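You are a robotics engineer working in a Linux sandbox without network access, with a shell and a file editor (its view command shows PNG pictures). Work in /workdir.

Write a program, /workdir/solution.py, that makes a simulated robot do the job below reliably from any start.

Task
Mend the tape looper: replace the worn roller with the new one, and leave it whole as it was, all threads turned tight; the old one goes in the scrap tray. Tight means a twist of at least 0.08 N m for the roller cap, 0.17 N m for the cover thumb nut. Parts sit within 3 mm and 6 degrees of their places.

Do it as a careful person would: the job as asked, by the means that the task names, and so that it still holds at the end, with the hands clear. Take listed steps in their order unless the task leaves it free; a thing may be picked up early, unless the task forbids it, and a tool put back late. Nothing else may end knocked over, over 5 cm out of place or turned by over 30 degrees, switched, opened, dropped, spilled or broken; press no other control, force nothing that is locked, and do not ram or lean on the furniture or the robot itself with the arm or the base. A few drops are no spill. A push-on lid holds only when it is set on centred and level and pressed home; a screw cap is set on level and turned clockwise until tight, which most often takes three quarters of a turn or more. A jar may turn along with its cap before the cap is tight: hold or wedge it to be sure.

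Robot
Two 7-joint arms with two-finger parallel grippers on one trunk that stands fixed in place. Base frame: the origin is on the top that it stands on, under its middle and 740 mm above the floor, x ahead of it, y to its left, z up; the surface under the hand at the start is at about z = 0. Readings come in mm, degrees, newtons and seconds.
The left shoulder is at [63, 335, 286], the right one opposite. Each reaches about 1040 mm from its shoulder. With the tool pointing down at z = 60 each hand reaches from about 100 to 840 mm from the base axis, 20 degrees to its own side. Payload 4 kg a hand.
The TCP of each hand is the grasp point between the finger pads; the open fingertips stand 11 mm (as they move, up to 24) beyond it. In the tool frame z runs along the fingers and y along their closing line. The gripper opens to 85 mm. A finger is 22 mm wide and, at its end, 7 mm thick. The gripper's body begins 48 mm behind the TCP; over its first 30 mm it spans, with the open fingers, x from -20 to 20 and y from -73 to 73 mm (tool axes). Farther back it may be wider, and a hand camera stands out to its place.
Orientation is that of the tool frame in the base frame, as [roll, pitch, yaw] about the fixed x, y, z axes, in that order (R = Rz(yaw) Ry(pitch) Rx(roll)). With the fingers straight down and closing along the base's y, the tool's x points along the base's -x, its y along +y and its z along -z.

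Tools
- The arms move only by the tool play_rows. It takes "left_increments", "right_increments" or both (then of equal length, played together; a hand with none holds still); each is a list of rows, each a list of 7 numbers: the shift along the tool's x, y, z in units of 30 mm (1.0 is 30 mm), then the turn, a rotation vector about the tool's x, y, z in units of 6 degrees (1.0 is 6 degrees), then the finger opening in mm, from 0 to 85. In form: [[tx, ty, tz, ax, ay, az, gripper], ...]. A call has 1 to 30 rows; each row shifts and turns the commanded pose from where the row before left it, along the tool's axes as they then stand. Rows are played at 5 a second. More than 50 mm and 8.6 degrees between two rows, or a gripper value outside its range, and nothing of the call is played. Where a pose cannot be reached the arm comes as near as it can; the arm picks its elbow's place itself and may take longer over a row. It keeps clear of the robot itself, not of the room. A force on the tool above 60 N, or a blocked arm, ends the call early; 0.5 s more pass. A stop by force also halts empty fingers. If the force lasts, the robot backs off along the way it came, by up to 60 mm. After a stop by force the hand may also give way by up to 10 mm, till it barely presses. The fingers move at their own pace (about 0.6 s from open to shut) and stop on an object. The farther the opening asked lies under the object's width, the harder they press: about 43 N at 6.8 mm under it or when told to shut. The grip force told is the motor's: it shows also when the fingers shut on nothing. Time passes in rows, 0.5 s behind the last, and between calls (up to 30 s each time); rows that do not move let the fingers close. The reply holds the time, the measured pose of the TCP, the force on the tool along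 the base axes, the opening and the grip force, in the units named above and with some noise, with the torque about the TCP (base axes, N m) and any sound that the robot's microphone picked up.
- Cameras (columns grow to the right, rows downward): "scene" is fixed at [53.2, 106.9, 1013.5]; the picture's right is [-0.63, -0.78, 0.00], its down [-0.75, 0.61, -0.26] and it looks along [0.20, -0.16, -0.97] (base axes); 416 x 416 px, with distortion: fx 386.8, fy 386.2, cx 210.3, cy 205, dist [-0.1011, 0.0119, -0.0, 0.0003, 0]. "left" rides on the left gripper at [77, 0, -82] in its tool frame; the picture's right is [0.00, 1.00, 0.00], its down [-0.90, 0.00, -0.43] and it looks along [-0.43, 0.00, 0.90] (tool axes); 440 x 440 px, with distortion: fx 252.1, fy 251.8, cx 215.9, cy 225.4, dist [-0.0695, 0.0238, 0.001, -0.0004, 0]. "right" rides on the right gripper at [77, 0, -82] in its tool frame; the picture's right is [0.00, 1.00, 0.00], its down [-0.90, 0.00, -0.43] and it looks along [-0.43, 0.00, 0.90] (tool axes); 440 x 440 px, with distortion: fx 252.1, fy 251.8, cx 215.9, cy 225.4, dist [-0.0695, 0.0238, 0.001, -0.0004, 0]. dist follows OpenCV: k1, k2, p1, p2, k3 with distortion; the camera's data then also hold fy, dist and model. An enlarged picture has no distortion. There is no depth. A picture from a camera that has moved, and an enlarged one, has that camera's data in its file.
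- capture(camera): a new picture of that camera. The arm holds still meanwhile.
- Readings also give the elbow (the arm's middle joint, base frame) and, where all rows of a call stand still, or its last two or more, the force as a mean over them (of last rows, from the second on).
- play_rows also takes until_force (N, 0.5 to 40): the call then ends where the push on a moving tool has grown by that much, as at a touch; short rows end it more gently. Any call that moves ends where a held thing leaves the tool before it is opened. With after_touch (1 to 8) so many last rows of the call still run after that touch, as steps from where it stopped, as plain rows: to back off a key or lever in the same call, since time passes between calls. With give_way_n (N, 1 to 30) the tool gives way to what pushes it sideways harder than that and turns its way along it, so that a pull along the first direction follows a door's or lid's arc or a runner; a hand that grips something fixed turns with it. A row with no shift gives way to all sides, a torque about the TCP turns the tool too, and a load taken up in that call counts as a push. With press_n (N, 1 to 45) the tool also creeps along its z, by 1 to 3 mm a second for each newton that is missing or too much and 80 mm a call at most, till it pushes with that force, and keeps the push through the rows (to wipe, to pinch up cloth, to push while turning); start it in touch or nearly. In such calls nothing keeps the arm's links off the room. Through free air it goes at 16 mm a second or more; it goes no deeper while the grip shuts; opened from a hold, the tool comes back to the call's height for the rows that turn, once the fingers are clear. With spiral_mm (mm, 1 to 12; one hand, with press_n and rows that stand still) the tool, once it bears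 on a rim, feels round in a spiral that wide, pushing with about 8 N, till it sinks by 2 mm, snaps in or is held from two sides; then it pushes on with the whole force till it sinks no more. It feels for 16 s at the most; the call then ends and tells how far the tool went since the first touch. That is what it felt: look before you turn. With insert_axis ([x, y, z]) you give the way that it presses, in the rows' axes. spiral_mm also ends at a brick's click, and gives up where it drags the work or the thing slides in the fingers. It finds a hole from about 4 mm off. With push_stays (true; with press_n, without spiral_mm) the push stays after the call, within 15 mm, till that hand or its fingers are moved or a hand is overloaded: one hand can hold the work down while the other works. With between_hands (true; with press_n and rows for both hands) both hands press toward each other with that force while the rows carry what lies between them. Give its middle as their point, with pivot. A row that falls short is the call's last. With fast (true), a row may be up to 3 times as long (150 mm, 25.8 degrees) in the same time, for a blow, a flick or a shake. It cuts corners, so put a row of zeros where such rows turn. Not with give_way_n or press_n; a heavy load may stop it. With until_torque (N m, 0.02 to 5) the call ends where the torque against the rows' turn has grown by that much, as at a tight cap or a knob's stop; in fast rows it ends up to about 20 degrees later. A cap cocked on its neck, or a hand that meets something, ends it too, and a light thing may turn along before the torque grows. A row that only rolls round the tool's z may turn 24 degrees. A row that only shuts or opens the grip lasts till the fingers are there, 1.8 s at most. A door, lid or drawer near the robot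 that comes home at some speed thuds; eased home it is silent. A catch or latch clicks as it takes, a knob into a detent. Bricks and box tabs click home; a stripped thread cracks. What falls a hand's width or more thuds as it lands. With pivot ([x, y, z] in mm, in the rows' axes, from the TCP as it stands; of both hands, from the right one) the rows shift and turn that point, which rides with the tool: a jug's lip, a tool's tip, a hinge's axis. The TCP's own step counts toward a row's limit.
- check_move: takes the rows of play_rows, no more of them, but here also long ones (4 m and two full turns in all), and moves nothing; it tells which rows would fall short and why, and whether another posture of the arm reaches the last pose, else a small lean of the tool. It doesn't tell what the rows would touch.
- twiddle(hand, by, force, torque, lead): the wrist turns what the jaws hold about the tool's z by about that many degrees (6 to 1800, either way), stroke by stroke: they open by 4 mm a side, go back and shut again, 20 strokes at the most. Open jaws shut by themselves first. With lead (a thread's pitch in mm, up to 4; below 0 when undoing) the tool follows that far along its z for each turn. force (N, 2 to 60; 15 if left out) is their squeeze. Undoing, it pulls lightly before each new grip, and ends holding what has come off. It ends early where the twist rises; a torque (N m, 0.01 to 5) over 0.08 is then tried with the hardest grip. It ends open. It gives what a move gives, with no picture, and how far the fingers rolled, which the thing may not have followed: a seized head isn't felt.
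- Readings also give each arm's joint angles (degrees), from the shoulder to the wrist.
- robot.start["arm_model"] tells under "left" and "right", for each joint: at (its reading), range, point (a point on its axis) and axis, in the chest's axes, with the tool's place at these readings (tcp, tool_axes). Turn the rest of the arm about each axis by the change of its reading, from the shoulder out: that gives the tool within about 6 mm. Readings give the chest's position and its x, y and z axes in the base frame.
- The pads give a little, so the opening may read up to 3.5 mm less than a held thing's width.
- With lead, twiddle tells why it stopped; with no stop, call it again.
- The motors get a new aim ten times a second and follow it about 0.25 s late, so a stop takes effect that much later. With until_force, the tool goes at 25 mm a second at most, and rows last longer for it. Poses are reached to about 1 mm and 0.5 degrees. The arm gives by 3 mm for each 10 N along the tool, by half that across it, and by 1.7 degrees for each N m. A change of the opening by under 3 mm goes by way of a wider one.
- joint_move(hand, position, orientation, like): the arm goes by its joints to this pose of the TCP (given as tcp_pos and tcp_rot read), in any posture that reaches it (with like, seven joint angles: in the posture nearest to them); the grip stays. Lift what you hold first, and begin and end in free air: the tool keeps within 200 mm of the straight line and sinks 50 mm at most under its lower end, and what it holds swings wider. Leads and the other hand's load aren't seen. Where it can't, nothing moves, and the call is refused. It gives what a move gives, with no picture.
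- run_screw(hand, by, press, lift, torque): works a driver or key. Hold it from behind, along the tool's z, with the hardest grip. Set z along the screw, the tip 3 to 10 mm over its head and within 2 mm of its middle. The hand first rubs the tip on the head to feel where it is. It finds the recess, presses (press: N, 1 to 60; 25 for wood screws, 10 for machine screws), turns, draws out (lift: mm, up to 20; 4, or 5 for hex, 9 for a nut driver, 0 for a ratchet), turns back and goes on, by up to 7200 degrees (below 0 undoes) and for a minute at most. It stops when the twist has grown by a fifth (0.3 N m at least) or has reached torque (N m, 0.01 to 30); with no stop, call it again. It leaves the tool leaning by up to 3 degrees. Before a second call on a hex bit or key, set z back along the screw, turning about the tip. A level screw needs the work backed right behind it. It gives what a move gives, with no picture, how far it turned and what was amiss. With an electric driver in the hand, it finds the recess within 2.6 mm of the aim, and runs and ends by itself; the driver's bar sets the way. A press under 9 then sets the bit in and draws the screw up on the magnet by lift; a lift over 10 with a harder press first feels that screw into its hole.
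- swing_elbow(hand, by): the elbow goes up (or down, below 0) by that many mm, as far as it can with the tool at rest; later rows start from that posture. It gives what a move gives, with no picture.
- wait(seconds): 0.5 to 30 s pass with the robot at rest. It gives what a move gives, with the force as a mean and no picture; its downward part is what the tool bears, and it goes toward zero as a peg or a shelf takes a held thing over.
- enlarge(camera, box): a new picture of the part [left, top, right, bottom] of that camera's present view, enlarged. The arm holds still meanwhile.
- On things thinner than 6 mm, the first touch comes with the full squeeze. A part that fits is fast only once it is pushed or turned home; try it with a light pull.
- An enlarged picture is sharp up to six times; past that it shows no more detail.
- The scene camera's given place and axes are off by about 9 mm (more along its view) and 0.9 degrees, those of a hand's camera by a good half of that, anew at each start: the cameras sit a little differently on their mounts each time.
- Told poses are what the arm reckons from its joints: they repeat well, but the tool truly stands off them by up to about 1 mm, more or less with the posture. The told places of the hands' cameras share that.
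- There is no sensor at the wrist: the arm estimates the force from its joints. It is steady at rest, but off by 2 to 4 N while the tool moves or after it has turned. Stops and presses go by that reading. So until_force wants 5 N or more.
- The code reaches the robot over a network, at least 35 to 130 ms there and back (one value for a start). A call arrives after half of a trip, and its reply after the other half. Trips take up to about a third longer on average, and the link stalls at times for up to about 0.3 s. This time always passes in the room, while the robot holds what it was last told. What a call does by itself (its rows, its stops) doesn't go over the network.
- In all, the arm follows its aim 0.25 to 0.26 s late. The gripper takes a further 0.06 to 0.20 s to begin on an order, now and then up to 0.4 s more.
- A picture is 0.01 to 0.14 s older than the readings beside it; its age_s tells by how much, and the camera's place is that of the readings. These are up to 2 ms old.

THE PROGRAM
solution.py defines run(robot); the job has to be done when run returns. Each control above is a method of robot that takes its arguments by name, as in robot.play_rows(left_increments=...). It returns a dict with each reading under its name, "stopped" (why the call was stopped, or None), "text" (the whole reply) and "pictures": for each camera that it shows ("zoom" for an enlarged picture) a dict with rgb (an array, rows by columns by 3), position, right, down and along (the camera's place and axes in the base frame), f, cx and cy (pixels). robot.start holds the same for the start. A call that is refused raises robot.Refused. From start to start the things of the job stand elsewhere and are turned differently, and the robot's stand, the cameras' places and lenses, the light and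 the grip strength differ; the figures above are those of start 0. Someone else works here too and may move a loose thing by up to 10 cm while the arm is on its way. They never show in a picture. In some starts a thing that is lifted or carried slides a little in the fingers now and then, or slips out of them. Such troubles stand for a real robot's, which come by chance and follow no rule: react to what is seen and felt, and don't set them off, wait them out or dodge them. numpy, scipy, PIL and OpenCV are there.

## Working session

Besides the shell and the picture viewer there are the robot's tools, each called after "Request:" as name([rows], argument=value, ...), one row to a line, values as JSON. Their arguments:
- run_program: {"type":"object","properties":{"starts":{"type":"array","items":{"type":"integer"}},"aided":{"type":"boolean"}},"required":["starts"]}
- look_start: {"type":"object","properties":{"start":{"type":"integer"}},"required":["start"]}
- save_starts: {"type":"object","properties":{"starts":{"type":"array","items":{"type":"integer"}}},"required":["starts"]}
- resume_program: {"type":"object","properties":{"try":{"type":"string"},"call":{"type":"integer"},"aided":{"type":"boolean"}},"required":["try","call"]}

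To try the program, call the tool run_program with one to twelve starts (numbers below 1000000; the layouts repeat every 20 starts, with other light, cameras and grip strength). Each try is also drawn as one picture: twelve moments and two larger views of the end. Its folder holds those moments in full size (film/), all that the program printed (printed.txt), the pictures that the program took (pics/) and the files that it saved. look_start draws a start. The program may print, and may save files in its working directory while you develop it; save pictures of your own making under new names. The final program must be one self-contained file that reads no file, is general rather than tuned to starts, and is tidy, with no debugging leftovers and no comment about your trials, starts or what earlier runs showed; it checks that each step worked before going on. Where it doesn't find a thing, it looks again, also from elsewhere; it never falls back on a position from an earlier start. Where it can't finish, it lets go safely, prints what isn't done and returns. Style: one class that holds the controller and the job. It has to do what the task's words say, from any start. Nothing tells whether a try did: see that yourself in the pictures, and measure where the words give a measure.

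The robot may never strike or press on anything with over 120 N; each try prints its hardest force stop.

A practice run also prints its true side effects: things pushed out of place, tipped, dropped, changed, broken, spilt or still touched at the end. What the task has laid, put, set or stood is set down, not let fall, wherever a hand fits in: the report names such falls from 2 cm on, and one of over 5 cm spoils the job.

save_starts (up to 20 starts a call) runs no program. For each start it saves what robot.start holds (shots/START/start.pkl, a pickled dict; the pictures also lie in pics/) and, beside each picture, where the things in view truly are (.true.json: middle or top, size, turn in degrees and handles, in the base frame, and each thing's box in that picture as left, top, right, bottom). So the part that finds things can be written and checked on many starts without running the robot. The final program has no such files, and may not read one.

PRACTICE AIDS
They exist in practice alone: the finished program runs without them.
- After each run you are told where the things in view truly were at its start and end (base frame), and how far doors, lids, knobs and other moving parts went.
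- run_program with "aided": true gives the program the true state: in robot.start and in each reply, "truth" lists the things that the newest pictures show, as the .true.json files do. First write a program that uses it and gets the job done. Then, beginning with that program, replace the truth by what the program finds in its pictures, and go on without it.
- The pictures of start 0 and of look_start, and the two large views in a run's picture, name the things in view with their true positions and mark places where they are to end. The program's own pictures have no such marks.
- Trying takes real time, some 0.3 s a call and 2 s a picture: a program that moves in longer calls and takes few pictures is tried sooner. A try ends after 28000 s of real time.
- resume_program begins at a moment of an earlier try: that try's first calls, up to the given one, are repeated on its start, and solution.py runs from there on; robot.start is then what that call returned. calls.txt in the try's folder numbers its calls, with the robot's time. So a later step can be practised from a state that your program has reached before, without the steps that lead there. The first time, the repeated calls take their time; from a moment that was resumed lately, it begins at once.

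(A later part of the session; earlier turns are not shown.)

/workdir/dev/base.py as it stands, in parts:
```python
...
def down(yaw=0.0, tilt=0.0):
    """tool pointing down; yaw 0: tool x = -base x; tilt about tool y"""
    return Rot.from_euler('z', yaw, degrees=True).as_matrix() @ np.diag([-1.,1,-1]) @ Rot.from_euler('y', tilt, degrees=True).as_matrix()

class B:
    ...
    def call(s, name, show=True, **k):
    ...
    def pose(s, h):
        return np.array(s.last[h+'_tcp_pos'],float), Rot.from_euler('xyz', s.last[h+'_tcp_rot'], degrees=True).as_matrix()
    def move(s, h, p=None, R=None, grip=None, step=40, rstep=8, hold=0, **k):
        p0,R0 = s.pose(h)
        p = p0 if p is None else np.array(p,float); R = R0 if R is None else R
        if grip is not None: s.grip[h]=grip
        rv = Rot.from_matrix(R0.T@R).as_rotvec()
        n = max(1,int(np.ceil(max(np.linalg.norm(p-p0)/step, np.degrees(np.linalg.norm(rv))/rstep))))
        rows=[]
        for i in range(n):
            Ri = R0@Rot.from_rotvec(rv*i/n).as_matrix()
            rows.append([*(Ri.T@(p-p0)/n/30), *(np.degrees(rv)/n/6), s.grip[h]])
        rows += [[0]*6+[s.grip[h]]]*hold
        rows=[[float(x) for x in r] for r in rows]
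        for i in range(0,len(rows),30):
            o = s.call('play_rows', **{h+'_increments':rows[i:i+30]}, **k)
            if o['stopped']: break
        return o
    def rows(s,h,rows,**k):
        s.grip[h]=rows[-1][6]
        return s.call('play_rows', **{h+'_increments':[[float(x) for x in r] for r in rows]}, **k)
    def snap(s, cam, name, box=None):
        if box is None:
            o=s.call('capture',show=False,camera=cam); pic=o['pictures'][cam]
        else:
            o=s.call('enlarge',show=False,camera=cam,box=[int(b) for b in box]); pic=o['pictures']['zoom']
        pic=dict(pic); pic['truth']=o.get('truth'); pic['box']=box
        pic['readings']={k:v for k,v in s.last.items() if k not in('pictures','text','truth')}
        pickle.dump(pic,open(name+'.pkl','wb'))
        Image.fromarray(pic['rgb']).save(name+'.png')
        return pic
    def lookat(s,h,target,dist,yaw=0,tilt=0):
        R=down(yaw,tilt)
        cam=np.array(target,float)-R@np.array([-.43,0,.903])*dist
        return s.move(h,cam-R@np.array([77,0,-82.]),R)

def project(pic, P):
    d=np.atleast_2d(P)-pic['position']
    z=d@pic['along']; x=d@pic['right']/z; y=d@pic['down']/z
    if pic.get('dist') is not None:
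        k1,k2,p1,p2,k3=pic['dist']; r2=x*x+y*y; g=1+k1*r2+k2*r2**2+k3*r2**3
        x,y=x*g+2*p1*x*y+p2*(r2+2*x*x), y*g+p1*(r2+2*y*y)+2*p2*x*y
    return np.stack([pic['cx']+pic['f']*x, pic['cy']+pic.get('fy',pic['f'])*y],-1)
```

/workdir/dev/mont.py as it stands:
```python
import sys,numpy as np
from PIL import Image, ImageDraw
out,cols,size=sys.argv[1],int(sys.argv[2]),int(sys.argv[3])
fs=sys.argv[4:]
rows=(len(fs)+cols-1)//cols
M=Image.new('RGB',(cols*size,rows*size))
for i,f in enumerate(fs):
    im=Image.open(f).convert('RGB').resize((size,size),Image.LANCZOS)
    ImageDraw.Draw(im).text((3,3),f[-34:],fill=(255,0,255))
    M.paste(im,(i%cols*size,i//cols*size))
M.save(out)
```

```bash
cd /workdir/runs/; ls -l --time-style=full-iso */solution.py */printed.txt; cat 004*/printed.txt
```

```text
-rw-r--r-- 1 agent agent  4717 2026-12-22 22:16:06.352087410 +0000 002_start1/printed.txt
-rw-r--r-- 1 agent agent  4407 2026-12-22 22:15:38.617426482 +0000 002_start1/solution.py
-rw-r--r-- 1 agent agent 14488 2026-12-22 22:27:42.425110920 +0000 003_start1/printed.txt
-rw-r--r-- 1 agent agent  4439 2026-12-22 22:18:14.757093002 +0000 003_start1/solution.py
-rw-r--r-- 1 agent agent  4499 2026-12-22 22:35:43.904137077 +0000 004_start1/printed.txt
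-rw-r--r-- 1 agent agent  5224 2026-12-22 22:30:49.173522982 +0000 004_start1/solution.py
-rw-r--r-- 1 agent agent  3952 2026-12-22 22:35:14.660135844 +0000 004_start3/printed.txt
-rw-r--r-- 1 agent agent  5224 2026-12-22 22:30:49.327627163 +0000 004_start3/solution.py
-rw-r--r-- 1 agent agent  4574 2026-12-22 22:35:44.584137106 +0000 004_start8/printed.txt
-rw-r--r-- 1 agent agent  5224 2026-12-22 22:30:46.992817233 +0000 004_start8/solution.py
1 play  t 1.6 w3 l [349.7 420.4 350.3] yaw-0.0 [ 0.2 -0.2] F [0.2, 0.4, 1.4] Tz 0.08 g 85.1 0.1 J7 170.3 
2 play  t 4.5 w8 r [269.4 -55.2 199.7] yaw-90.3 [ 0.1 -0.1] F [-2.5, -1.7, 2.6] Tz -0.34 g 34.3 0.1 J7 28.7 
tiny corrections
3 play  t 5.3 w9 r [270.6 -55.3 199.8] yaw-89.7 [0.1 0. ] F [-2.0, -1.6, 1.8] Tz -0.32 g 34.3 0.2 J7 29.5 
4 play  t 6.0 w12 r [270.5 -55.3 199.7] yaw-89.7 [0. 0.] F [-1.9, -1.4, 2.1] Tz -0.32 g 34.3 0.2 J7 29.5 
5 play  t 6.8 w13 r [269.4 -54.2 199.8] yaw-90.2 [-0.5  0. ] F [-2.1, -0.8, 2.2] Tz -0.31 g 34.3 0.1 J7 29.3 
6 play  t 8.0 w15 r [269.  -54.4 199.8] yaw-138.4 [-0.3  0.2] F [-4.0, -1.2, 1.9] Tz -0.55 g 34.3 0.0 J7 -8.0 
refused row 1 steps farther than a row can; nothing moved
7 play  t 10.6 w20 r [269.2 -53.6 199.9] yaw69.5 [0.  0.1] F [-2.1, -1.3, 2.3] Tz -0.33 g 34.3 0.1 J7 -110.7 
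8 play  t 12.0 w23 r [269.8 -56.5 129.2] yaw69.7 [-0.2 -0. ] F [-3.2, -1.1, 2.1] Tz -0.45 g 34.3 0.1 J7 -103.9 
9 play  t 12.7 w23 r [269.6 -54.3 129.5] yaw69.8 [-0.2  0.1] F [-2.6, -1.0, 2.0] Tz -0.39 g 34.3 0.1 J7 -104.2 
10 play  t 17.8 w49 r [270.8 -55.  130. ] yaw21.1 [0.1 0. ] F [0.9, -6.0, 1.0] Tz 0.1 g 24.4 27.8 J7 82.2 
11 play  t 23.1 w62 r [270.7 -54.1 130.6] yaw69.3 [ 0.1 -0.3] F [-3.3, 0.1, 2.1] Tz -0.27 g 31.4 0.0 J7 -97.8 
[{'name': 'cover thumb nut', 'centre': [270.0, 102.0, 110.0], 'size': [25.0, 25.0, 16.0], 'yaw': -90.0, 'tilt': 0, 'foot_top_z': [102.0, 118.0]}, {'name': 'cover thumb nut', 'centre': [270.0, -55.0, 111.0], 'size': [25.0, 25.0, 16.0], 'yaw': -143.0, 'tilt': 0, 'foot_top_z': [103.0, 119.0]}]
13 play  t 28.3 w88 r [271.1 -56.1 129.3] yaw20.9 [0.2 0.2] F [-2.0, -4.5, 0.4] Tz 0.15 g 24.1 14.7 J7 83.4 
14 play  t 33.8 w100 r [270.  -54.3 131. ] yaw69.4 [ 0.2 -0.2] F [-2.2, 0.1, 1.9] Tz -0.2 g 31.7 0.1 J7 -99.0 
15 play fast=True t 38.7 w122 r [271.6 -55.6 130.3] yaw20.7 [0.3 0.2] F [0.3, -4.4, 0.3] Tz 0.12 g 24.8 16.4 J7 86.1 
16 play fast=True t 43.9 w132 r [270.3 -53.6 132.3] yaw69.4 [ 0.1 -0.3] F [-1.1, -1.9, 1.1] Tz -0.33 g 30.7 0.1 J7 -97.5 
17 play  t 48.6 w153 r [271.5 -55.7 131.2] yaw21.1 [0.2 0.1] F [0.4, -3.7, 0.5] Tz 0.07 g 24.8 14.6 J7 86.6 
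18 play  t 54.0 w165 r [270.7 -54.3 132.9] yaw69.6 [ 0.4 -0.1] F [-2.8, -0.3, 2.2] Tz -0.36 g 30.7 0.0 J7 -97.4 
19 play  t 58.7 w186 r [271.9 -55.6 132.9] yaw20.9 [0.4 0.3] F [2.2, -4.1, 0.8] Tz -0.09 g 24.1 13.7 J7 86.1 
20 play  t 64.3 w197 r [270.  -54.4 133.6] yaw69.5 [-0.1  0.1] F [-1.7, -0.8, 2.4] Tz -0.36 g 30.7 0.1 J7 -98.2 
[{'name': 'cover thumb nut', 'centre': [270.0, 101.0, 110.0], 'size': [25.0, 25.0, 16.0], 'yaw': -90.0, 'tilt': 0, 'foot_top_z': [102.0, 118.0]}, {'name': 'cover thumb nut', 'centre': [271.0, -56.0, 114.0], 'size': [25.0, 25.0, 16.0], 'yaw': 6.0, 'tilt': 0, 'foot_top_z': [106.0, 122.0]}]
22 play  t 69.2 w219 r [271.3 -55.6 133.2] yaw21.1 [0.2 0.2] F [0.0, -3.6, -0.1] Tz -0.02 g 24.4 13.5 J7 83.4 
23 play until_force=7 t 70.5 w225 r [271.3 -55.5 133.2] yaw21.0 [0.2 0.2] F [-0.1, -4.7, -0.2] Tz 0.02 g 24.4 13.9 J7 83.5 stopped in row 3 (right hand): the force on the tool changed by as much as was asked; the 
24 play  t 71.2 w229 r [271.3 -55.5 133.2] yaw21.0 [0.2 0.2] F [-0.1, -4.8, 0.1] Tz 0.03 g 24.4 13.8 J7 83.5 
25 play  t 76.8 w240 r [270.2 -54.3 134.3] yaw69.5 [ 0.2 -0.1] F [-3.6, -0.5, 2.0] Tz -0.37 g 31.7 0.1 J7 -96.9 
26 play  t 81.7 w260 r [271.6 -55.4 133.7] yaw21.0 [ 0.1 -0.1] F [0.1, -5.0, -0.8] Tz 0.09 g 24.8 15.3 J7 83.5 
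27 play until_force=7 t 83.0 w263 r [271.6 -55.4 133.7] yaw21.1 [0.2 0.1] F [0.6, -2.2, 0.2] Tz -0.07 g 24.8 15.8 J7 83.6 stopped in row 3 (right hand): the force on the tool changed by as much as was asked; the 
28 play  t 83.7 w266 r [271.5 -55.4 133.6] yaw21.0 [ 0.3 -0.1] F [3.4, -3.5, 0.0] Tz -0.02 g 24.8 15.3 J7 83.4 
29 play  t 89.3 w273 r [270.3 -53.8 134.8] yaw69.4 [ 0.3 -0.1] F [-2.2, 0.1, 2.1] Tz -0.43 g 30.7 0.0 J7 -97.2 
30 play  t 94.7 w288 r [272.  -54.9 136.2] yaw21.0 [0.1 0.1] F [0.3, -2.9, 0.4] Tz -0.09 g 24.8 14.4 J7 83.9 
31 play until_force=7 t 95.8 w291 r [269.9 -53.9 140.7] yaw20.8 [-0.2  0.2] F [0.1, -0.2, -0.2] Tz -0.05 g 24.8 14.7 J7 84.0 
32 play  t 96.5 w293 r [269.9 -55.  170.8] yaw20.8 [-0.3  0.1] F [0.0, -1.6, -1.1] Tz 0.11 g 24.8 14.7 J7 86.5 
[{'name': 'cover thumb nut', 'centre': [270.0, 102.0, 110.0], 'size': [25.0, 25.0, 16.0], 'yaw': -90.0, 'tilt': 0, 'foot_top_z': [102.0, 118.0]}, {'name': 'cover thumb nut', 'centre': [269.0, -55.0, 152.0], 'size': [25.0, 25.0, 16.0], 'yaw': -153.0, 'tilt': 0, 'foot_top_z': [144.0, 160.0]}]
1 play  t 1.2 w2 l [349.6 420.  349.9] yaw-0.1 [0.1 0.1] F [1.3, -0.6, 0.5] Tz 0.06 g 85.3 0.1 J7 -163.6 
2 play  t 4.2 w6 r [219.8  -4.8 199.5] yaw-90.0 [ 0.1 -0.2] F [-0.5, -1.8, -1.7] Tz 0.25 g 34.3 0.2 J7 26.8 
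tiny corrections
3 play  t 5.0 w8 r [220.   -4.8 199.7] yaw-89.8 [ 0.  -0.1] F [-0.4, -1.3, -1.7] Tz 0.27 g 34.3 0.1 J7 27.0 
4 play  t 5.8 w9 r [220.1  -4.9 200.7] yaw-90.3 [0.  0.4] F [-1.4, -1.4, -2.3] Tz 0.14 g 34.3 0.1 J7 27.0 
5 play  t 6.5 w11 r [220.1  -4.6 199.6] yaw-89.8 [ 0.  -0.1] F [-0.5, -2.0, -1.6] Tz 0.14 g 34.3 0.0 J7 27.0 
6 play  t 7.8 w13 r [220.2  -5.5 199.2] yaw-138.0 [-0.1 -0.2] F [-0.6, -1.3, -0.6] Tz 0.25 g 34.3 0.1 J7 -7.7 
refused row 1 steps farther than a row can; nothing moved
7 play  t 10.7 w18 r [219.7  -5.  200.3] yaw69.7 [ 0.1 -0.1] F [-0.6, -2.0, 0.0] Tz 0.21 g 34.3 0.0 J7 -124.8 
8 play  t 12.1 w21 r [220.5  -5.1 128.2] yaw70.0 [-0.1 -0.3] F [-1.0, -1.4, 0.4] Tz 0.19 g 34.3 0.0 J7 -120.5 
9 play  t 12.8 w23 r [219.5  -5.5 129.1] yaw69.5 [-0.1  0.3] F [-0.6, -1.9, 0.2] Tz 0.21 g 34.3 0.0 J7 -120.4 
10 play  t 17.9 w46 r [219.4  -6.1 129.6] yaw21.1 [0.  0.2] F [-3.4, -3.6, 0.0] Tz -0.03 g 24.1 36.7 J7 73.3 
11 play  t 23.6 w59 r [219.4  -5.  130.5] yaw69.3 [0.2 0.2] F [-0.3, -1.9, -0.4] Tz 0.17 g 31.3 0.1 J7 -121.3 
[{'name': 'cover thumb nut', 'centre': [220.0, 152.0, 110.0], 'size': [25.0, 25.0, 16.0], 'yaw': -90.0, 'tilt': 0, 'foot_top_z': [102.0, 118.0]}, {'name': 'cover thumb nut', 'centre': [220.0, -5.0, 111.0], 'size': [25.0, 25.0, 16.0], 'yaw': -143.0, 'tilt': 0, 'foot_top_z': [103.0, 119.0]}]
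13 play  t 28.9 w85 r [220.1  -5.9 130.9] yaw20.8 [0.  0.4] F [-1.9, -3.1, 2.0] Tz -0.17 g 24.8 24.6 J7 73.0 
14 play  t 34.9 w98 r [219.4  -4.5 130.9] yaw69.3 [0.3 0.2] F [-0.2, -0.7, -0.2] Tz 0.23 g 30.9 0.0 J7 -123.0 
15 play fast=True t 39.9 w120 r [220.3  -5.8 131.8] yaw21.0 [0.1 0.4] F [-2.8, -3.3, 2.1] Tz -0.13 g 24.8 24.0 J7 76.9 
16 play fast=True t 45.5 w131 r [220.2  -5.1 132. ] yaw69.5 [0.3 0.3] F [-0.9, -1.9, -0.3] Tz 0.04 g 30.9 0.1 J7 -121.7 
17 play  t 50.5 w154 r [219.9  -5.8 132.6] yaw20.9 [0.3 0.3] F [-3.0, -3.6, 0.2] Tz -0.03 g 24.5 21.0 J7 73.5 
18 play  t 55.6 w164 r [220.1  -5.3 132.6] yaw69.2 [0.4 0.2] F [-1.7, -1.7, 0.0] Tz 0.17 g 31.6 0.1 J7 -121.2 
19 play  t 61.0 w186 r [220.1  -5.7 133.5] yaw20.7 [0.2 0.4] F [-1.2, -3.5, 1.0] Tz -0.22 g 24.8 21.8 J7 76.4 
20 play  t 66.6 w197 r [219.5  -4.8 133.8] yaw69.5 [0.3 0.2] F [-1.0, 0.5, -1.0] Tz 0.12 g 30.9 0.1 J7 -121.3 
[{'name': 'cover thumb nut', 'centre': [220.0, 152.0, 110.0], 'size': [25.0, 25.0, 16.0], 'yaw': -90.0, 'tilt': 0, 'foot_top_z': [102.0, 118.0]}, {'name': 'cover thumb nut', 'centre': [220.0, -5.0, 114.0], 'size': [25.0, 25.0, 16.0], 'yaw': 15.0, 'tilt': 0, 'foot_top_z': [106.0, 122.0]}]
22 play  t 71.8 w219 r [219.9  -5.7 134.4] yaw21.1 [0.3 0.4] F [-2.1, -3.7, 1.6] Tz -0.01 g 24.8 25.3 J7 76.6 
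23 play until_force=7 t 72.9 w224 r [219.9  -5.7 134.4] yaw21.2 [0.2 0.4] F [0.5, -1.7, 0.0] Tz 0.01 g 24.8 25.3 J7 76.8 stopped in row 3 (right hand): the force on the tool changed by as much as was asked; the 
24 play  t 73.7 w227 r [219.9  -5.7 134.4] yaw20.7 [0.2 0.3] F [0.4, -3.7, -0.2] Tz 0.02 g 24.8 25.4 J7 76.4 
25 play  t 78.9 w236 r [219.4  -4.7 135.2] yaw69.5 [0.3 0.4] F [0.9, -2.7, -1.1] Tz 0.06 g 30.9 0.1 J7 -121.5 
26 play  t 84.0 w258 r [220.2  -5.1 135.8] yaw20.9 [-0.   0.3] F [-0.2, -1.2, -0.3] Tz -0.02 g 24.5 25.3 J7 76.7 
27 play until_force=7 t 85.2 w262 r [220.   -5.1 141.1] yaw20.8 [-0.   0.3] F [-0.2, 0.0, -0.6] Tz -0.05 g 24.5 24.8 J7 77.2 
28 play  t 86.0 w263 r [219.9  -5.2 171.7] yaw20.8 [-0.   0.3] F [1.2, 0.7, 0.1] Tz -0.22 g 24.5 24.9 J7 79.7 
[{'name': 'cover thumb nut', 'centre': [220.0, 152.0, 110.0], 'size': [25.0, 25.0, 16.0], 'yaw': -90.0, 'tilt': 0, 'foot_top_z': [102.0, 118.0]}, {'name': 'cover thumb nut', 'centre': [219.0, -5.0, 152.0], 'size': [25.0, 25.0, 16.0], 'yaw': -83.0, 'tilt': 1, 'foot_top_z': [144.0, 160.0]}]
1 play  t 4.1 w6 l [350.  420.  349.6] yaw-0.1 [-0.  -0.3] F [1.1, -2.3, 0.6] Tz 0.15 g 85.2 0.1 J7 175.4 
2 play  t 7.2 w10 r [ 269.4 -154.9  200.6] yaw-90.0 [-0.1 -0.1] F [0.5, 0.5, 0.5] Tz 0.13 g 34.5 0.0 J7 40.3 
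tiny corrections
3 play  t 8.0 w13 r [ 270.8 -154.3  199.8] yaw-89.8 [-0.2 -0. ] F [0.9, -0.9, -0.1] Tz 0.19 g 34.5 0.0 J7 40.5 
4 play  t 8.8 w14 r [ 270.  -155.7  199.7] yaw-90.3 [0.4 0.2] F [0.0, 0.0, 1.2] Tz 0.25 g 34.5 0.1 J7 40.5 
5 play  t 9.7 w15 r [ 269.9 -154.7  199.6] yaw-89.8 [-0.2 -0. ] F [1.1, 1.1, -1.2] Tz 0.25 g 34.5 0.1 J7 40.5 
6 play  t 11.0 w18 r [ 269.9 -154.8  199.7] yaw-138.2 [-0.2 -0.1] F [0.2, -0.4, 0.1] Tz 0.16 g 34.5 0.1 J7 -0.6 
refused row 1 steps farther than a row can; nothing moved
7 play  t 14.4 w23 r [ 269.9 -155.   199.8] yaw62.4 [ 0.1 -0. ] F [-1.0, -1.4, 0.4] Tz 0.2 g 34.5 0.0 J7 -143.2 
8 play  t 15.8 w26 r [ 269.5 -155.   128.7] yaw62.7 [-0.2 -0.4] F [0.3, -1.0, -0.8] Tz 0.17 g 34.5 0.1 J7 -123.2 
9 play  t 16.6 w27 r [ 269.4 -155.2  128.9] yaw62.7 [-0.2  0.2] F [-0.8, 0.4, 0.9] Tz 0.17 g 34.5 0.1 J7 -122.5 
10 play  t 21.6 w51 r [ 270.7 -155.2  129.9] yaw13.9 [-0.1  0.2] F [-0.7, -1.2, -1.8] Tz 0.02 g 24.8 42.0 J7 84.0 
11 play  t 26.9 w61 r [ 270.6 -154.5  130.9] yaw62.1 [0.  0.1] F [0.1, -1.4, -0.6] Tz 0.12 g 30.8 0.1 J7 -101.0 
[{'name': 'cover thumb nut', 'centre': [270.0, 2.0, 110.0], 'size': [25.0, 25.0, 16.0], 'yaw': -90.0, 'tilt': 0, 'foot_top_z': [102.0, 118.0]}, {'name': 'cover thumb nut', 'centre': [270.0, -155.0, 111.0], 'size': [25.0, 25.0, 16.0], 'yaw': -139.0, 'tilt': 0, 'foot_top_z': [103.0, 119.0]}]
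13 play  t 32.0 w88 r [ 270.4 -155.3  130.9] yaw14.0 [0.  0.3] F [-0.8, -0.4, -2.5] Tz -0.06 g 24.4 20.1 J7 85.1 
14 play  t 37.4 w98 r [ 270.1 -154.7  131.4] yaw62.2 [0.1 0.3] F [-1.2, -0.5, -1.3] Tz 0.19 g 31.6 0.1 J7 -90.2 
15 play fast=True t 42.2 w122 r [ 270.3 -155.4  131. ] yaw13.6 [-0.1  0.3] F [-0.3, -0.8, -0.2] Tz 0.11 g 24.1 22.6 J7 89.8 
16 play fast=True t 47.2 w131 r [ 270.  -154.6  132.8] yaw62.1 [0.2 0.4] F [-0.2, -2.3, -2.5] Tz 0.22 g 31.2 0.1 J7 -93.3 
17 play  t 52.3 w155 r [ 270.4 -155.4  131.9] yaw13.7 [0.2 0.4] F [-1.1, -0.4, -0.8] Tz 0.01 g 24.4 22.1 J7 90.9 
18 play  t 57.4 w166 r [ 270.2 -154.1  132.7] yaw62.4 [0.2 0.4] F [-0.1, -0.5, -1.4] Tz 0.29 g 31.6 0.1 J7 -91.0 
19 play  t 62.4 w187 r [ 270.7 -155.2  132.2] yaw13.8 [0.  0.2] F [1.4, -1.3, -2.2] Tz -0.08 g 24.4 21.8 J7 89.9 
20 play  t 67.8 w196 r [ 269.5 -154.2  133.9] yaw62.1 [0.1 0.3] F [-0.1, -0.3, -0.1] Tz 0.1 g 31.2 0.1 J7 -94.1 
[{'name': 'cover thumb nut', 'centre': [270.0, 2.0, 110.0], 'size': [25.0, 25.0, 16.0], 'yaw': -90.0, 'tilt': 0, 'foot_top_z': [102.0, 118.0]}, {'name': 'cover thumb nut', 'centre': [270.0, -155.0, 114.0], 'size': [25.0, 25.0, 16.0], 'yaw': 2.0, 'tilt': 0, 'foot_top_z': [106.0, 122.0]}]
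22 play  t 73.0 w218 r [ 270.2 -155.3  134.5] yaw13.7 [0.  0.2] F [0.1, 0.5, -1.6] Tz -0.2 g 24.8 24.8 J7 92.6 
23 play until_force=7 t 74.2 w223 r [ 270.2 -155.3  134.5] yaw13.6 [0.1 0.2] F [-1.4, 0.3, -0.5] Tz 0.01 g 24.8 24.8 J7 92.5 stopped in row 3 (right hand): the force on the tool changed by as much as was asked; the 
24 play  t 75.0 w226 r [ 270.2 -155.3  134.5] yaw13.6 [0.1 0.2] F [-1.1, 0.1, -0.8] Tz 0.02 g 24.8 24.2 J7 92.5 
25 play  t 80.2 w236 r [ 269.7 -155.   135.4] yaw62.1 [0.2 0.4] F [-0.6, -0.6, 0.9] Tz 0.37 g 30.8 0.0 J7 -97.3 
26 play  t 85.1 w257 r [ 270.6 -155.1  136.1] yaw13.7 [-0.   0.1] F [-2.8, -1.4, 0.8] Tz 0.17 g 24.4 23.3 J7 85.6 
27 play until_force=7 t 86.3 w261 r [ 270.6 -155.1  136.1] yaw13.4 [-0.1 -0. ] F [-0.6, 1.1, 0.2] Tz 0.01 g 24.4 23.7 J7 85.5 stopped in row 3 (right hand): the force on the tool changed by as much as was asked; the 
28 play  t 87.1 w264 r [ 270.6 -155.1  136.1] yaw13.4 [-0.1 -0. ] F [-0.7, 0.7, 0.1] Tz 0.03 g 24.4 23.5 J7 85.5 
29 play  t 92.4 w272 r [ 270.6 -154.9  136.5] yaw62.0 [0.3 0.3] F [0.7, 0.4, 0.5] Tz 0.17 g 31.6 0.1 J7 -99.6 
30 play  t 98.3 w289 r [ 270.6 -155.1  136.9] yaw13.4 [0.1 0.5] F [2.3, 0.6, -0.5] Tz -0.02 g 24.8 25.0 J7 91.9 
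31 play until_force=7 t 100.2 w293 r [ 269.5 -155.5  142.7] yaw13.4 [-0.1  0.5] F [2.1, -0.5, -0.4] Tz -0.14 g 24.8 24.4 J7 92.7 
32 play  t 101.1 w295 r [ 270.1 -154.   173.2] yaw13.4 [-0.1  0.6] F [1.9, 0.5, -1.7] Tz -0.18 g 24.8 24.5 J7 96.3 
[{'name': 'cover thumb nut', 'centre': [270.0, 2.0, 110.0], 'size': [25.0, 25.0, 16.0], 'yaw': -90.0, 'tilt': 0, 'foot_top_z': [102.0, 118.0]}, {'name': 'cover thumb nut', 'centre': [269.0, -154.0, 152.0], 'size': [25.0, 25.0, 16.0], 'yaw': -144.0, 'tilt': 0, 'foot_top_z': [144.0, 160.0]}]
```

```bash
cd /workdir; grep -o '"new roller[^}]*' shots/8/pics/000_scene.true.json; python3 - <<'E'
s=open('dev/base.py').read()
a=s.index("    def move(");b=s.index("    def snap(")
s=s[:a]+'''    def move(s, h, p=None, R=None, grip=None, step=40, rstep=8, hold=0, **k):
        p0,R0 = s.cmd[h]
        p = p0 if p is None else np.array(p,float); R = R0 if R is None else R
        if grip is not None: s.grip[h]=grip
        rv = Rot.from_matrix(R0.T@R).as_rotvec()
        n = max(1,int(np.ceil(max(np.linalg.norm(p-p0)/step, np.degrees(np.linalg.norm(rv))/rstep))))
        rows=[]
        for i in range(n):
            Ri = R0@Rot.from_rotvec(rv*i/n).as_matrix()
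            rows.append([*(Ri.T@(p-p0)/n/30), *(np.degrees(rv)/n/6), s.grip[h]])
        rows += [[0]*6+[s.grip[h]]]*hold
        for i in range(0,len(rows),30):
            o = s.rows(h,rows[i:i+30], **k)
            if o['stopped']: break
        return o
    def rel(s,h,d,**k): return s.move(h,s.cmd[h][0]+np.array(d),**k)
    def rows(s,h,rows,**k):
        s.grip[h]=rows[-1][6]
        p0,R0=p,R=s.cmd[h]
        for r in rows:
            p=p+R@np.array(r[:3])*30; R=R@Rot.from_rotvec(np.radians(np.array(r[3:6])*6)).as_matrix()
        s.cmd[h]=(p,R)
        o=s.call('play_rows', **{h+'_increments':[[round(float(x),6) for x in r] for r in rows]}, **k)
        pm,Rm=s.pose(h)
        if 'out of reach' in o['text']: s.cmd[h]=(pm,Rm)
        elif 'press_n' in k or 'until_torque' in k: s.cmd[h]=(pm,down(yawof(Rm)))
        elif o['stopped']:
            d=p-p0; d/=np.linalg.norm(d)+1e-9
            s.cmd[h]=(p0+d*((pm-p0)@d),R)
        return o
    def roll(s,h,deg,dz=0,grip=None,**k):
        rows=[]
        if grip is not None: s.grip[h]=grip; rows=[[0]*6+[grip]]
        n=int(np.ceil(abs(deg)/23.9))
        return s.rows(h,rows+[[0,0,dz/30/n,0,0,deg/n/6,s.grip[h]]]*n,**k)
    def jaws(s,h,g,**k): return s.rows(h,[[0]*6+[g]],**k)
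    def sync(s,h):
        pm,Rm=s.pose(h); s.cmd[h]=(pm,down(yawof(Rm)))
'''+s[b:]
s=s.replace("s.n=0;","s.cmd={h:s.pose(h) for h in ('left','right')}; s.n=0;")
s+='''
def yawof(R): return np.degrees(np.arctan2(-R[1,0],-R[0,0]))
def T(pic,name): return [(t['name'],t['centre'],t['yaw'],t['tilt']) for t in pic['truth'] if name in t['name'] and 'centre' in t]
'''
open('dev/base.py','w').write(s)
E
cat dev/base.py > solution.py; cat >> solution.py <<'E'
def run(robot):
    b=B(robot); H='right'
    nuts=sorted([t[1] for t in T(robot.start,'nut')],key=lambda c:c[1])
    b.move('left',[350,420,350],show=False)
    x,y,_=nuts[0]
    b.move(H,[x,y,200],down(-90),grip=50)
    for i in range(3): b.move(H,hold=2)
    for i in range(6): b.rel(H,[.2,0,0])
    for i in range(3): b.rel(H,[-.4,0,0],hold=3)
    for i in range(3): b.rel(H,[0,0,-10],hold=0)
    k=0
    for j,(x,y,_) in enumerate(nuts):
        for yaw,z in ((-90,240),(0,160),(-90,160),(-180,160),(-240,160)):
            b.move(H,[x,y,z],down(yaw),grip=50,hold=1,show=False)
            pic=b.snap(H,f'n{k}'); u,v=project(pic,[x,y,118])[0]; w=40 if z>200 else 50
            b.snap(H,f'n{k}z',[u-w,v-w,u+w,v+w]); k+=1
        b.move(H,[x,y,129],grip=32,step=20)
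        for i in range(10):
            b.roll(H,-300,-.83,grip=17 if i==0 else 21,show=i==0)
            if i>=6:
                p=b.cmd[H][0]
                o=b.rel(H,[0,0,6],step=2,until_force=7)
                if not o['stopped']: break
            b.roll(H,300,grip=31,show=i==0)
        b.rel(H,[0,0,25],show=False); print(T(b.snap(H,f'held{j}',[160,230,280,350]),'nut'))
        b.move(H,[400+50*j,-170,170],down(-90),show=False)
        b.move(H,[400+50*j,-170,43],show=False)
        b.rel(H,[0,0,-12],step=1.5,until_force=6)
        b.jaws(H,45,show=False); b.rel(H,[0,0,40],show=False); b.snap(H,f'park{j}');print(T(b.snap(H,f'park{j}z',[160,180,280,300]),'nut'))
        b.rel(H,[0,0,130],show=False)
    b.move(H,[270,23.5,200],down(-90),show=False); b.snap(H,'cov0'); print(T(b.snap('scene','cov0s',[150,135,270,240]),''))
    b.move(H,[270,23.5,129],grip=40,show=False); b.jaws(H,0); b.snap(H,'cov1')
    b.rel(H,[0,0,18],step=2,until_force=10);b.rel(H,[0,0,20]); b.snap(H,'cov2')
    b.move(H,[390,-300,160]);b.move(H,[390,-300,48]); b.rel(H,[0,0,-12],step=1.5,until_force=6)
    b.jaws(H,60,show=False); b.rel(H,[0,0,150],show=False); b.snap(H,'cov3')
    b.move(H,[270,0,180]); p=b.snap(H,'in0'); print(p['truth']); b.snap(H,'in0z',[150,130,290,270])
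    b.move(H,R=down(-180)); b.snap(H,'in1'); b.snap(H,'in1z',[150,130,290,270])
    print('.\n'*2000)
E
```

```text
"new roller", "centre": [170.0, -157.0, 15.0], "size": [32.0, 31.0, 15.0], "yaw": -29.0, "tilt": 32, "foot_top_z": [-3.0, 32.0], "box": [210, 246, 222, 260]
```

Request:
run_program(starts=[1], aided=true)

```text
start 1: the program ran to its end; ended at 253 s after 124 calls; force stops 0; side effects: none; picture: runs/005_start1/film.png
truly, at the start (base frame, mm): new roller middle [320.0, -253.0, 17.0], turned 24.0 degrees; roller cover middle [270.0, 23.0, 109.0], turned -90.0 degrees; cover thumb nut middle [270.0, 102.0, 110.0], turned -90.0 degrees; cover thumb nut middle [270.0, -55.0, 110.0], turned -90.0 degrees; scrap tray top [405.0, 300.0, 13.0], turned -90.0 degrees; tape looper leaflet middle [613.0, 30.0, 133.0], turned -90.0 degrees; scrap tray middle [405.0, 300.0, 20.0], turned -90.0 degrees; tape looper middle [310.0, 30.0, 61.0], turned -90.0 degrees; repair project board middle [340.0, 30.0, 5.0], turned -90.0 degrees
truly, at the end (base frame, mm): new roller middle [320.0, -253.0, 17.0], turned 24.0 degrees; roller cover middle [391.0, -300.0, 20.0], turned -90.0 degrees; roller cap middle [265.0, 4.0, 89.0], turned -90.0 degrees; cover thumb nut middle [450.0, -169.0, 17.0], turned -15.0 degrees; cover thumb nut middle [400.0, -169.0, 17.0], turned -15.0 degrees; worn roller middle [265.0, 4.0, 75.0], turned -90.0 degrees; scrap tray top [405.0, 300.0, 13.0], turned -90.0 degrees; tape looper middle [310.0, 30.0, 61.0], turned -90.0 degrees; repair project board middle [340.0, 30.0, 5.0], turned -90.0 degrees; tape looper leaflet middle [613.0, 30.0, 133.0], turned -90.0 degrees; scrap tray middle [405.0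, 300.0, 20.0], turned -90.0 degrees

.
.
.
.
.
.
.
.
.
.
.
.
.
.
.
.
.
.
.
.
.
.
.
.
.
.
.
.
.
.
.
.
.
.
.
.
.
.
.
.
.
.
.
.
.
.
.
.
.
.
.
.
.
.
.
.
.
.
.
.
.
.
.
.
.
.
.
.
.
.
.
.
.
.
.
.
.
.
.
.
.
.
.
.
.
.
.
.
.
.
.
.
.
.
.
.
.
.
.
.
.
.
.
.
.
.
.
.
.
.
.
.
.
.
.
.
.
.
.
.
.
.
.
.
.
.
.
.
.
.
.
.
.
.
.
.
.
.
.
.
.
.
.
.
.
.
.
.
.
.
.
.
.
.
.
.
.
.
.
.
.
.
.
.
.
.
.
.
.
.
.
.
.
.
.
.
.
.
.
.
.
.
.
.
.
.
.
.
.
.
.
.
.
.
.
.
.
.
.
.
.
.
.
.
.
.
.
.
.
.
.
.
.
.
.
.
.
.
.
.
.
.
.
.
.
.
.
.
.
.
.
.
.
.
.
.
.
.
.
.
.
.
.
.
.
.
.
.
.
.
.
.
.
.
.
.
.
.
.
.
.
.
.
.
.
.
.
.
.
.
.
.
.
.
.
.
.
.
.
.
.
.
.
.
.
.
.
.
.
.
.
.
.
.
.
.
.
.
.
.
.
.
.
.
.
.
.
.
.
.
.
.
.
.
.
.
.
.
.
.
.
.
.
.
.
.
.
.
.
.
.
.
.
.
.
.
.
.
.
.
.
.
.
.
.
.
.
.
.
.
.
.
.
.
.
.
.
.
.
.
.
.
.
.
.
.
.
.
.
.
.
.
.
.
.
.
.
.
.
.
.
.
.
.
.
.
.
.
.
.
.
.
.
.
.
.
.
.
.
.
.
.
.
.
.
.
.
.
.
.
.
.
.
.
.
.
.
.
.
.
.
.
.
.
.
.
.
.
.
.
.
.
.
.
.
.
.
.
.
.
.
.
.
.
.
.
.
.
.
.
.
.
.
.
.
.
.
.
.
.
.
.
.
.
.
.
.
.
.
.
.
.
.
.
.
.
.
.
.
.
.
.
.
.
.
.
.
.
.
.
.
.
.
.
.
.
.
.
.
.
.
.
.
.
.
.
.
.
.
.
.
.
.
.
.
.
.
.
.
.
.
.
.
.
.
.
.
.
.
.
.
.
.
.
.
.
.
.
.
.
.
.
.
.
.
.
.
.
.
.
.
.
.
.
.
.
.
.
.
.
.
.
.
.
.
.
.
.
.
.
.
.
.
.
.
.
.
.
.
.
.
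.
.
.
.
.
.
.
.
.
.
.
.
.
.
.
.
.
.
.
.
.
.
.
.
.
.
.
.
.
.
.
.
.
.
.
.
.
.
.
.
.
.
.
.
.
.
.
.
.
.
.
.
.
.
.
.
.
.
.
.
.
.
.
.
.
.
.
.
.
.
.
.
.
.
.
.
.
.
.
.
.
.
.
.
.
.
.
.
.
.
.
.
.
.
.
.
.
.
.
.
.
.
.
.
.
.
.
.
.
.
.
.
.
.
.
.
.
.
.
.
.
.
.
.
.
.
.
.
.
.
.
.
.
.
.
.
.
.
.
.
.
.
.
.
.
.
.
.
.
.
.
.
.
.
.
.
.
.
.
.
.
.
.
.
.
.
.
.
.
.
.
.
.
.
.
.
.
.
.
.
.
.
.
.
.
.
.
.
.
.
.
.
.
.
.
.
.
.
.
.
.
.
.
.
.
.
.
.
.
.
.
.
.
.
.
.
.
.
.
.
.
.
.
.
.
.
.
.
.
.
.
.
.
.
.
.
.
.
.
.
.
.
.
.
.
.
.
.
.
.
.
.
.
.
.
.
.
.
.
.
.
.
.
.
.
.
.
.
.
.
.
.
.
.
.
.
.
.
.
.
.
.
.
.
.
.
.
.
.
.
.
.
.
.
.
.
.
.
.
.
.
.
.
.
.
.
.
.
.
.
.
.
.
.
.
.
.
.
.
.
.
.
.
.
.
.
.
.
.
.
.
.
.
.
.
.
.
.
.
.
.
.
.
.
.
.
.
.
.
.
.
.
.
.
.
.
.
.
.
.
.
.
.
.
.
.
.
.
.
.
.
.
.
.
.
.
.
.
.
.
.
.
.
.
.
.
.
.
.
.
.
.
.
.
.
.
.
.
.
.
.
.
.
.
.
.
.
.
.
.
.
.
.
.
.
.
.
.
.
.
.
.
.
.
.
.
.
.
.
.
.
.
.
.
.
.
.
.
.
.
.
.
.
.
.
.
.
.
.
.
.
.
.
.
.
.
.
.
.
.
.
.
.
.
.
.
.
.
.
.
.
.
.
.
.
.
.
.
.
.
.
.
.
.
.
.
.
.
.
.
.
.
.
.
.
.
.
.
.
.
.
.
.
.
.
.
.
.
.
.
.
.
.
.
.
.
.
.
.
.
.
.
.
.
.
.
.
.
.
.
.
.
.
.
.
.
.
.
.
.
.
.
.
.
.
.
.
.
.
.
.
.
.
.
.
.
.
.
.
.
.
.
.
.
.
.
.
.
.
.
.
.
.
.
.
.
.
.
.
.
.
.
.
.
.
.
.
.
.
.
.
.
.
.
.
.
.
.
.
.
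.
.
.
.
.
.
.
.
.
.
.
.
.
.
.
.
.
.
.
.
.
.
.
.
.
.
.
.
.
.
.
.
.
.
.
.
.
.
.
.
.
.
.
.
.
.
.
.
.
.
.
.
.
.
.
.
.
.
.
.
.
.
.
.
.
.
.
.
```

```bash
cd /workdir/runs/005_start1; grep -v '^\.$' printed.txt | cut -c1-1800; python3 /workdir/dev/mont.py /tmp/m.png 3 480 cov0.png cov2.png park1z.png in0z.png in1.png in1z.png
```

```text
2 play  t 4.5 w5 r [269.9 -54.9 200.7] yaw-90.0 [-0.  -0.3] F [-2.5, -1.3, 2.3] Tz -0.32 g 50.2 0.1 J7 28.8 
3 play  t 5.7 w6 r [269.9 -54.9 200.7] yaw-89.8 [ 0.  -0.2] F [-2.1, -1.6, 1.9] Tz -0.36 g 50.2 0.1 J7 29.2 
4 play  t 6.8 w8 r [269.9 -54.9 200.6] yaw-89.8 [ 0.  -0.2] F [-2.0, -1.3, 2.1] Tz -0.35 g 50.2 0.0 J7 29.2 
5 play  t 8.0 w9 r [269.9 -54.9 200.6] yaw-89.8 [ 0.  -0.2] F [-1.7, -1.5, 1.8] Tz -0.35 g 50.2 0.1 J7 29.2 
6 play  t 8.7 w10 r [269.9 -54.9 200.6] yaw-89.8 [ 0.  -0.2] F [-1.6, -1.6, 1.7] Tz -0.34 g 50.2 0.1 J7 29.2 
7 play  t 9.4 w11 r [271.1 -55.  200.9] yaw-89.8 [ 0.  -0.2] F [-2.3, -2.1, 1.3] Tz -0.35 g 50.2 0.0 J7 29.3 
8 play  t 10.2 w12 r [271.  -55.  200.8] yaw-89.8 [ 0.  -0.2] F [-2.4, -1.7, 0.9] Tz -0.36 g 50.2 0.1 J7 29.3 
9 play  t 10.9 w13 r [271.  -55.  200.8] yaw-89.8 [ 0.  -0.2] F [-2.6, -1.8, 1.2] Tz -0.41 g 50.2 0.1 J7 29.3 
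10 play  t 11.7 w14 r [271.  -55.  200.8] yaw-89.8 [ 0.  -0.2] F [-2.5, -1.9, 1.5] Tz -0.39 g 50.2 0.0 J7 29.3 
11 play  t 12.4 w15 r [271.  -55.  200.8] yaw-89.8 [ 0.  -0.2] F [-2.4, -1.4, 1.4] Tz -0.43 g 50.2 0.0 J7 29.3 
12 play  t 13.8 w16 r [271.  -55.  200.8] yaw-89.8 [ 0.  -0.2] F [-2.1, -1.7, 1.3] Tz -0.42 g 50.2 0.0 J7 29.3 
13 play  t 15.1 w17 r [271.  -55.  200.8] yaw-89.8 [ 0.  -0.2] F [-2.4, -1.4, 1.3] Tz -0.42 g 50.2 0.1 J7 29.3 
14 play  t 16.5 w18 r [269.9 -55.2 200.6] yaw-89.8 [ 0.  -0.2] F [-3.2, -1.4, 1.5] Tz -0.36 g 50.2 0.2 J7 29.2 
15 play  t 17.2 w20 r [270.2 -54.8 190.7] yaw-89.8 [-0.1 -0.2] F [-3.1, -0.7, 1.9] Tz -0.35 g 50.2 0.0 J7 28.5 
16 play  t 18.0 w21 r [269.4 -55.5 180.3] yaw-89.8 [ 0.  -0.2] F [-3.2, -1.2, 2.5] Tz -0.32 g 50.2 0.0 J7 27.8 
17 play  t 18.7 w22 r [270.1 -55.2 170.9] yaw-89.8 [ 0.  -0.2] F [-3.2, -0.3, 3.1] Tz -0.34 g 50.2 0.0 J7 27.2 
33 play  t 34.2 w54 r [269.8 -55.  129.4] yaw120.0 [-0.1  0. ] F [-4.9, 0.6, 3.5] Tz -0.38 g 32.0 0.1 J7 -105.1 
34 play  t 39.8 w74 r [270.5 -54.9 130.5] yaw60.1 [-0.  0.] F [-0.3, -0.6, -2.3] Tz 0.28 g 24.8 28.5 J7 121.3 
35 play  t 44.6 w84 r [269.7 -54.2 131. ] yaw119.6 [ 0.3 -0.1] F [-4.6, -0.7, 2.0] Tz -0.49 g 30.7 0.0 J7 -50.1 
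47 play until_force=7 t 99.0 w258 r [271.3 -55.7 139.4] yaw60.5 [ 0.  -0.1] F [-1.8, -3.0, -1.5] Tz -0.09 g 24.1 11.2 J7 123.3 stopped in row 3 (right hand): the force on the tool changed by as much as was asked; the 
50 play until_force=7 t 109.4 w283 r [269.7 -54.6 145.9] yaw59.9 [0.  0.2] F [-0.5, 0.1, -0.4] Tz 0.14 g 24.1 10.8 J7 123.1 
[('cover thumb nut', [270.0, 101.0, 110.0], -90.0, 0), ('cover thumb nut', [270.0, -56.0, 150.0], 134.0, 1)]
55 play until_force=6 t 117.8 w301 r [ 400.1 -169.6   39.4] yaw-89.7 [-0.1 -0.2] F [-0.7, -0.5, -0.2] Tz 0.09 g 24.1 10.6 J7 14.0 stopped in row 5 (right hand): the force on the tool changed by as much as was asked; the 
[('cover thumb nut', [270.0, 101.0, 110.0], -90.0, 0), ('cover thumb nut', [400.0, -169.0, 17.0], -15.0, 0)]
76 play  t 138.0 w337 r [269.3 101.9 128.6] yaw119.9 [-0.1 -0. ] F [-1.2, -1.3, 0.9] Tz 0.02 g 31.7 0.0 J7 -133.0 
77 play  t 143.6 w356 r [270.9 102.1 129.1] yaw60.0 [0.2 0.2] F [9.7, 0.9, -6.3] Tz 0.45 g 24.8 27.5 J7 122.4 
78 play  t 148.5 w362 r [268.8 102.8 130.3] yaw119.9 [-0.   0.1] F [-0.7, -1.6, 0.4] Tz -0.03 g 30.7 0.1 J7 -78.2 
90 play until_force=7 t 206.0 w521 r [270.5 101.8 137. ] yaw60.0 [0.1 0.2] F [2.5, -2.0, 0.1] Tz -0.06 g 24.1 10.7 J7 127.5 stopped in row 3 (right hand): the force on the tool changed by as much as was asked; the 
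93 play until_force=7 t 217.5 w555 r [269.4 102.5 143.9] yaw60.1 [0.  0.2] F [0.2, 0.1, -0.5] Tz -0.11 g 24.1 10.3 J7 127.7 
[('cover thumb nut', [268.0, 101.0, 148.0], 134.0, 0), ('cover thumb nut', [400.0, -169.0, 17.0], -15.0, 0)]
98 play until_force=6 t 226.1 w577 r [ 450.3 -169.9   37.9] yaw-89.7 [ 0.  -0.1] F [0.0, 1.1, 0.6] Tz -0.02 g 24.1 11.0 J7 24.2 stopped in row 7 (right hand): the force on the tool changed by as much as was asked; the 
[('cover thumb nut', [450.0, -169.0, 17.0], -15.0, 0), ('cover thumb nut', [400.0, -169.0, 17.0], -15.0, 0)]
[('new roller', [320.0, -253.0, 17.0], 24.0, 0), ('roller cover', [270.0, 23.0, 109.0], -90.0, 0), ('cover thumb nut', [450.0, -169.0, 17.0], -15.0, 0), ('cover thumb nut', [400.0, -169.0, 17.0], -15.0, 0), ('tape looper', [310.0, 30.0, 61.0], -90.0, 0), ('repair project board', [340.0, 30.0, 5.0], -90.0, 0), ('tape looper leaflet', [613.0, 30.0, 133.0], -90.0, 0), ('scrap tray', [405.0, 300.0, 20.0], -90.0, 0)]
108 play  t 234.1 w593 r [269.3  23.1 129. ] yaw-89.8 [ 0.1 -0.1] F [2.6, -0.6, 0.7] Tz -0.06 g 15.8 35.4 J7 -2.5 
110 play until_force=10 t 236.6 w600 r [269.1  22.7 146.5] yaw-89.7 [ 0.  -0.2] F [0.2, -0.7, -2.1] Tz 0.08 g 15.8 35.7 J7 -1.4 
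111 play  t 237.4 w602 r [269.   22.7 167.2] yaw-89.7 [ 0.  -0.2] F [0.2, 1.1, -2.7] Tz 0.05 g 15.8 35.6 J7 0.4 
113 play  t 239.9 w608 r [ 390.  -300.2  160.1] yaw-89.7 [ 0.  -0.1] F [0.4, 0.1, -1.1] Tz 0.09 g 15.8 35.9 J7 50.7 
114 play  t 241.1 w611 r [ 390.7 -299.5   48.6] yaw-89.7 [ 0.  -0.2] F [-0.6, -0.1, -1.5] Tz 0.03 g 15.8 35.6 J7 33.5 
115 play until_force=6 t 243.1 w614 r [ 390.6 -299.6   40.2] yaw-89.7 [-0.2 -0.2] F [-0.1, -1.3, 1.0] Tz 0.01 g 15.8 36.2 J7 32.3 stopped in row 7 (right hand): the force on the tool changed by as much as was asked; the 
119 play  t 248.8 w623 r [270.5  -1.4 180.1] yaw-89.7 [-0.1 -0.1] F [0.5, 0.0, 0.2] Tz -0.11 g 60.1 0.1 J7 3.9 
[{'name': 'new roller', 'centre': [320.0, -253.0, 17.0], 'size': [32.0, 31.0, 15.0], 'yaw': 24.0, 'tilt': 0, 'foot_top_z': [9.0, 24.0]}, {'name': 'roller cover', 'centre': [391.0, -300.0, 20.0], 'size': [191.0, 64.0, 22.0], 'yaw': -90.0, 'tilt': 0, 'foot_top_z': [9.0, 31.0]}, {'name': 'roller cap', 'centre': [265.0, 4.0, 89.0], 'size': [25.0, 25.0, 13.0], 'yaw': -90.0, 'tilt': 0, 'foot_top_z': [83.0, 96.0]}, {'name': 'cover thumb nut', 'centre': [450.0, -169.0, 17.0], 'size': [25.0, 25.0, 16.0], 'yaw': -15.0, 'tilt': 0, 'foot_top_z': [9.0, 25.0]}, {'name': 'cover thumb nut', 'centre': [400.0, -169.0, 17.0], 'size': [25.0, 25.0, 16.0], 'yaw': -15.0, 'tilt': 0, 'foot_top_z': [9.0, 25.0]}, {'name': 'worn roller', 'centre': [265.0, 4.0, 75.0], 'size': [32.0, 31.0, 15.0], 'yaw': -90.0, 'tilt': 0, 'foot_top_z': [67.0, 82.0]}, {'name': 'scrap tray', 'top': [405.0, 300.0, 13.0], 'size': [88.0, 88.0], 'yaw': -90.0}, {'name': 'tape looper', 'centre': [310.0, 30.0, 61.0], 'size': [250.0, 190.0, 104.0], 'yaw': -90.0, 'tilt': 0, 'foot_top_z': [9.0, 113.0]}, {'name': 'repair project board', 'centre': [340.0, 30.0, 5.0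], 'size': [800.0, 330.0, 9.0], 'yaw': -90.0, 'tilt': 0, 'foot_top_z': [0.0, 9.0]}, {'name': 'tape looper leaflet', 'centre': [613.0, 30.0, 133.0], 'size': [420.0, 193.0, 265.0], 'yaw': -90.0, 'tilt': 0, 'foot_top_z': [0.0, 265.0]}, {'name': 'scrap tray', 'centre': [405.0, 300.0, 20.0], 'size': [100.0, 100.0, 22.0], 'yaw': -90.0, 'tilt': 0, 'foot_top_z': [9.0, 31.0]}]
122 play  t 252.9 w630 r [ 2.698e+02 -1.000e-01  1.806e+02] yaw-179.6 [0.1 0. ] F [-2.7, 0.6, 0.5] Tz -0.3 g 60.1 0.1 J7 -71.4 
```

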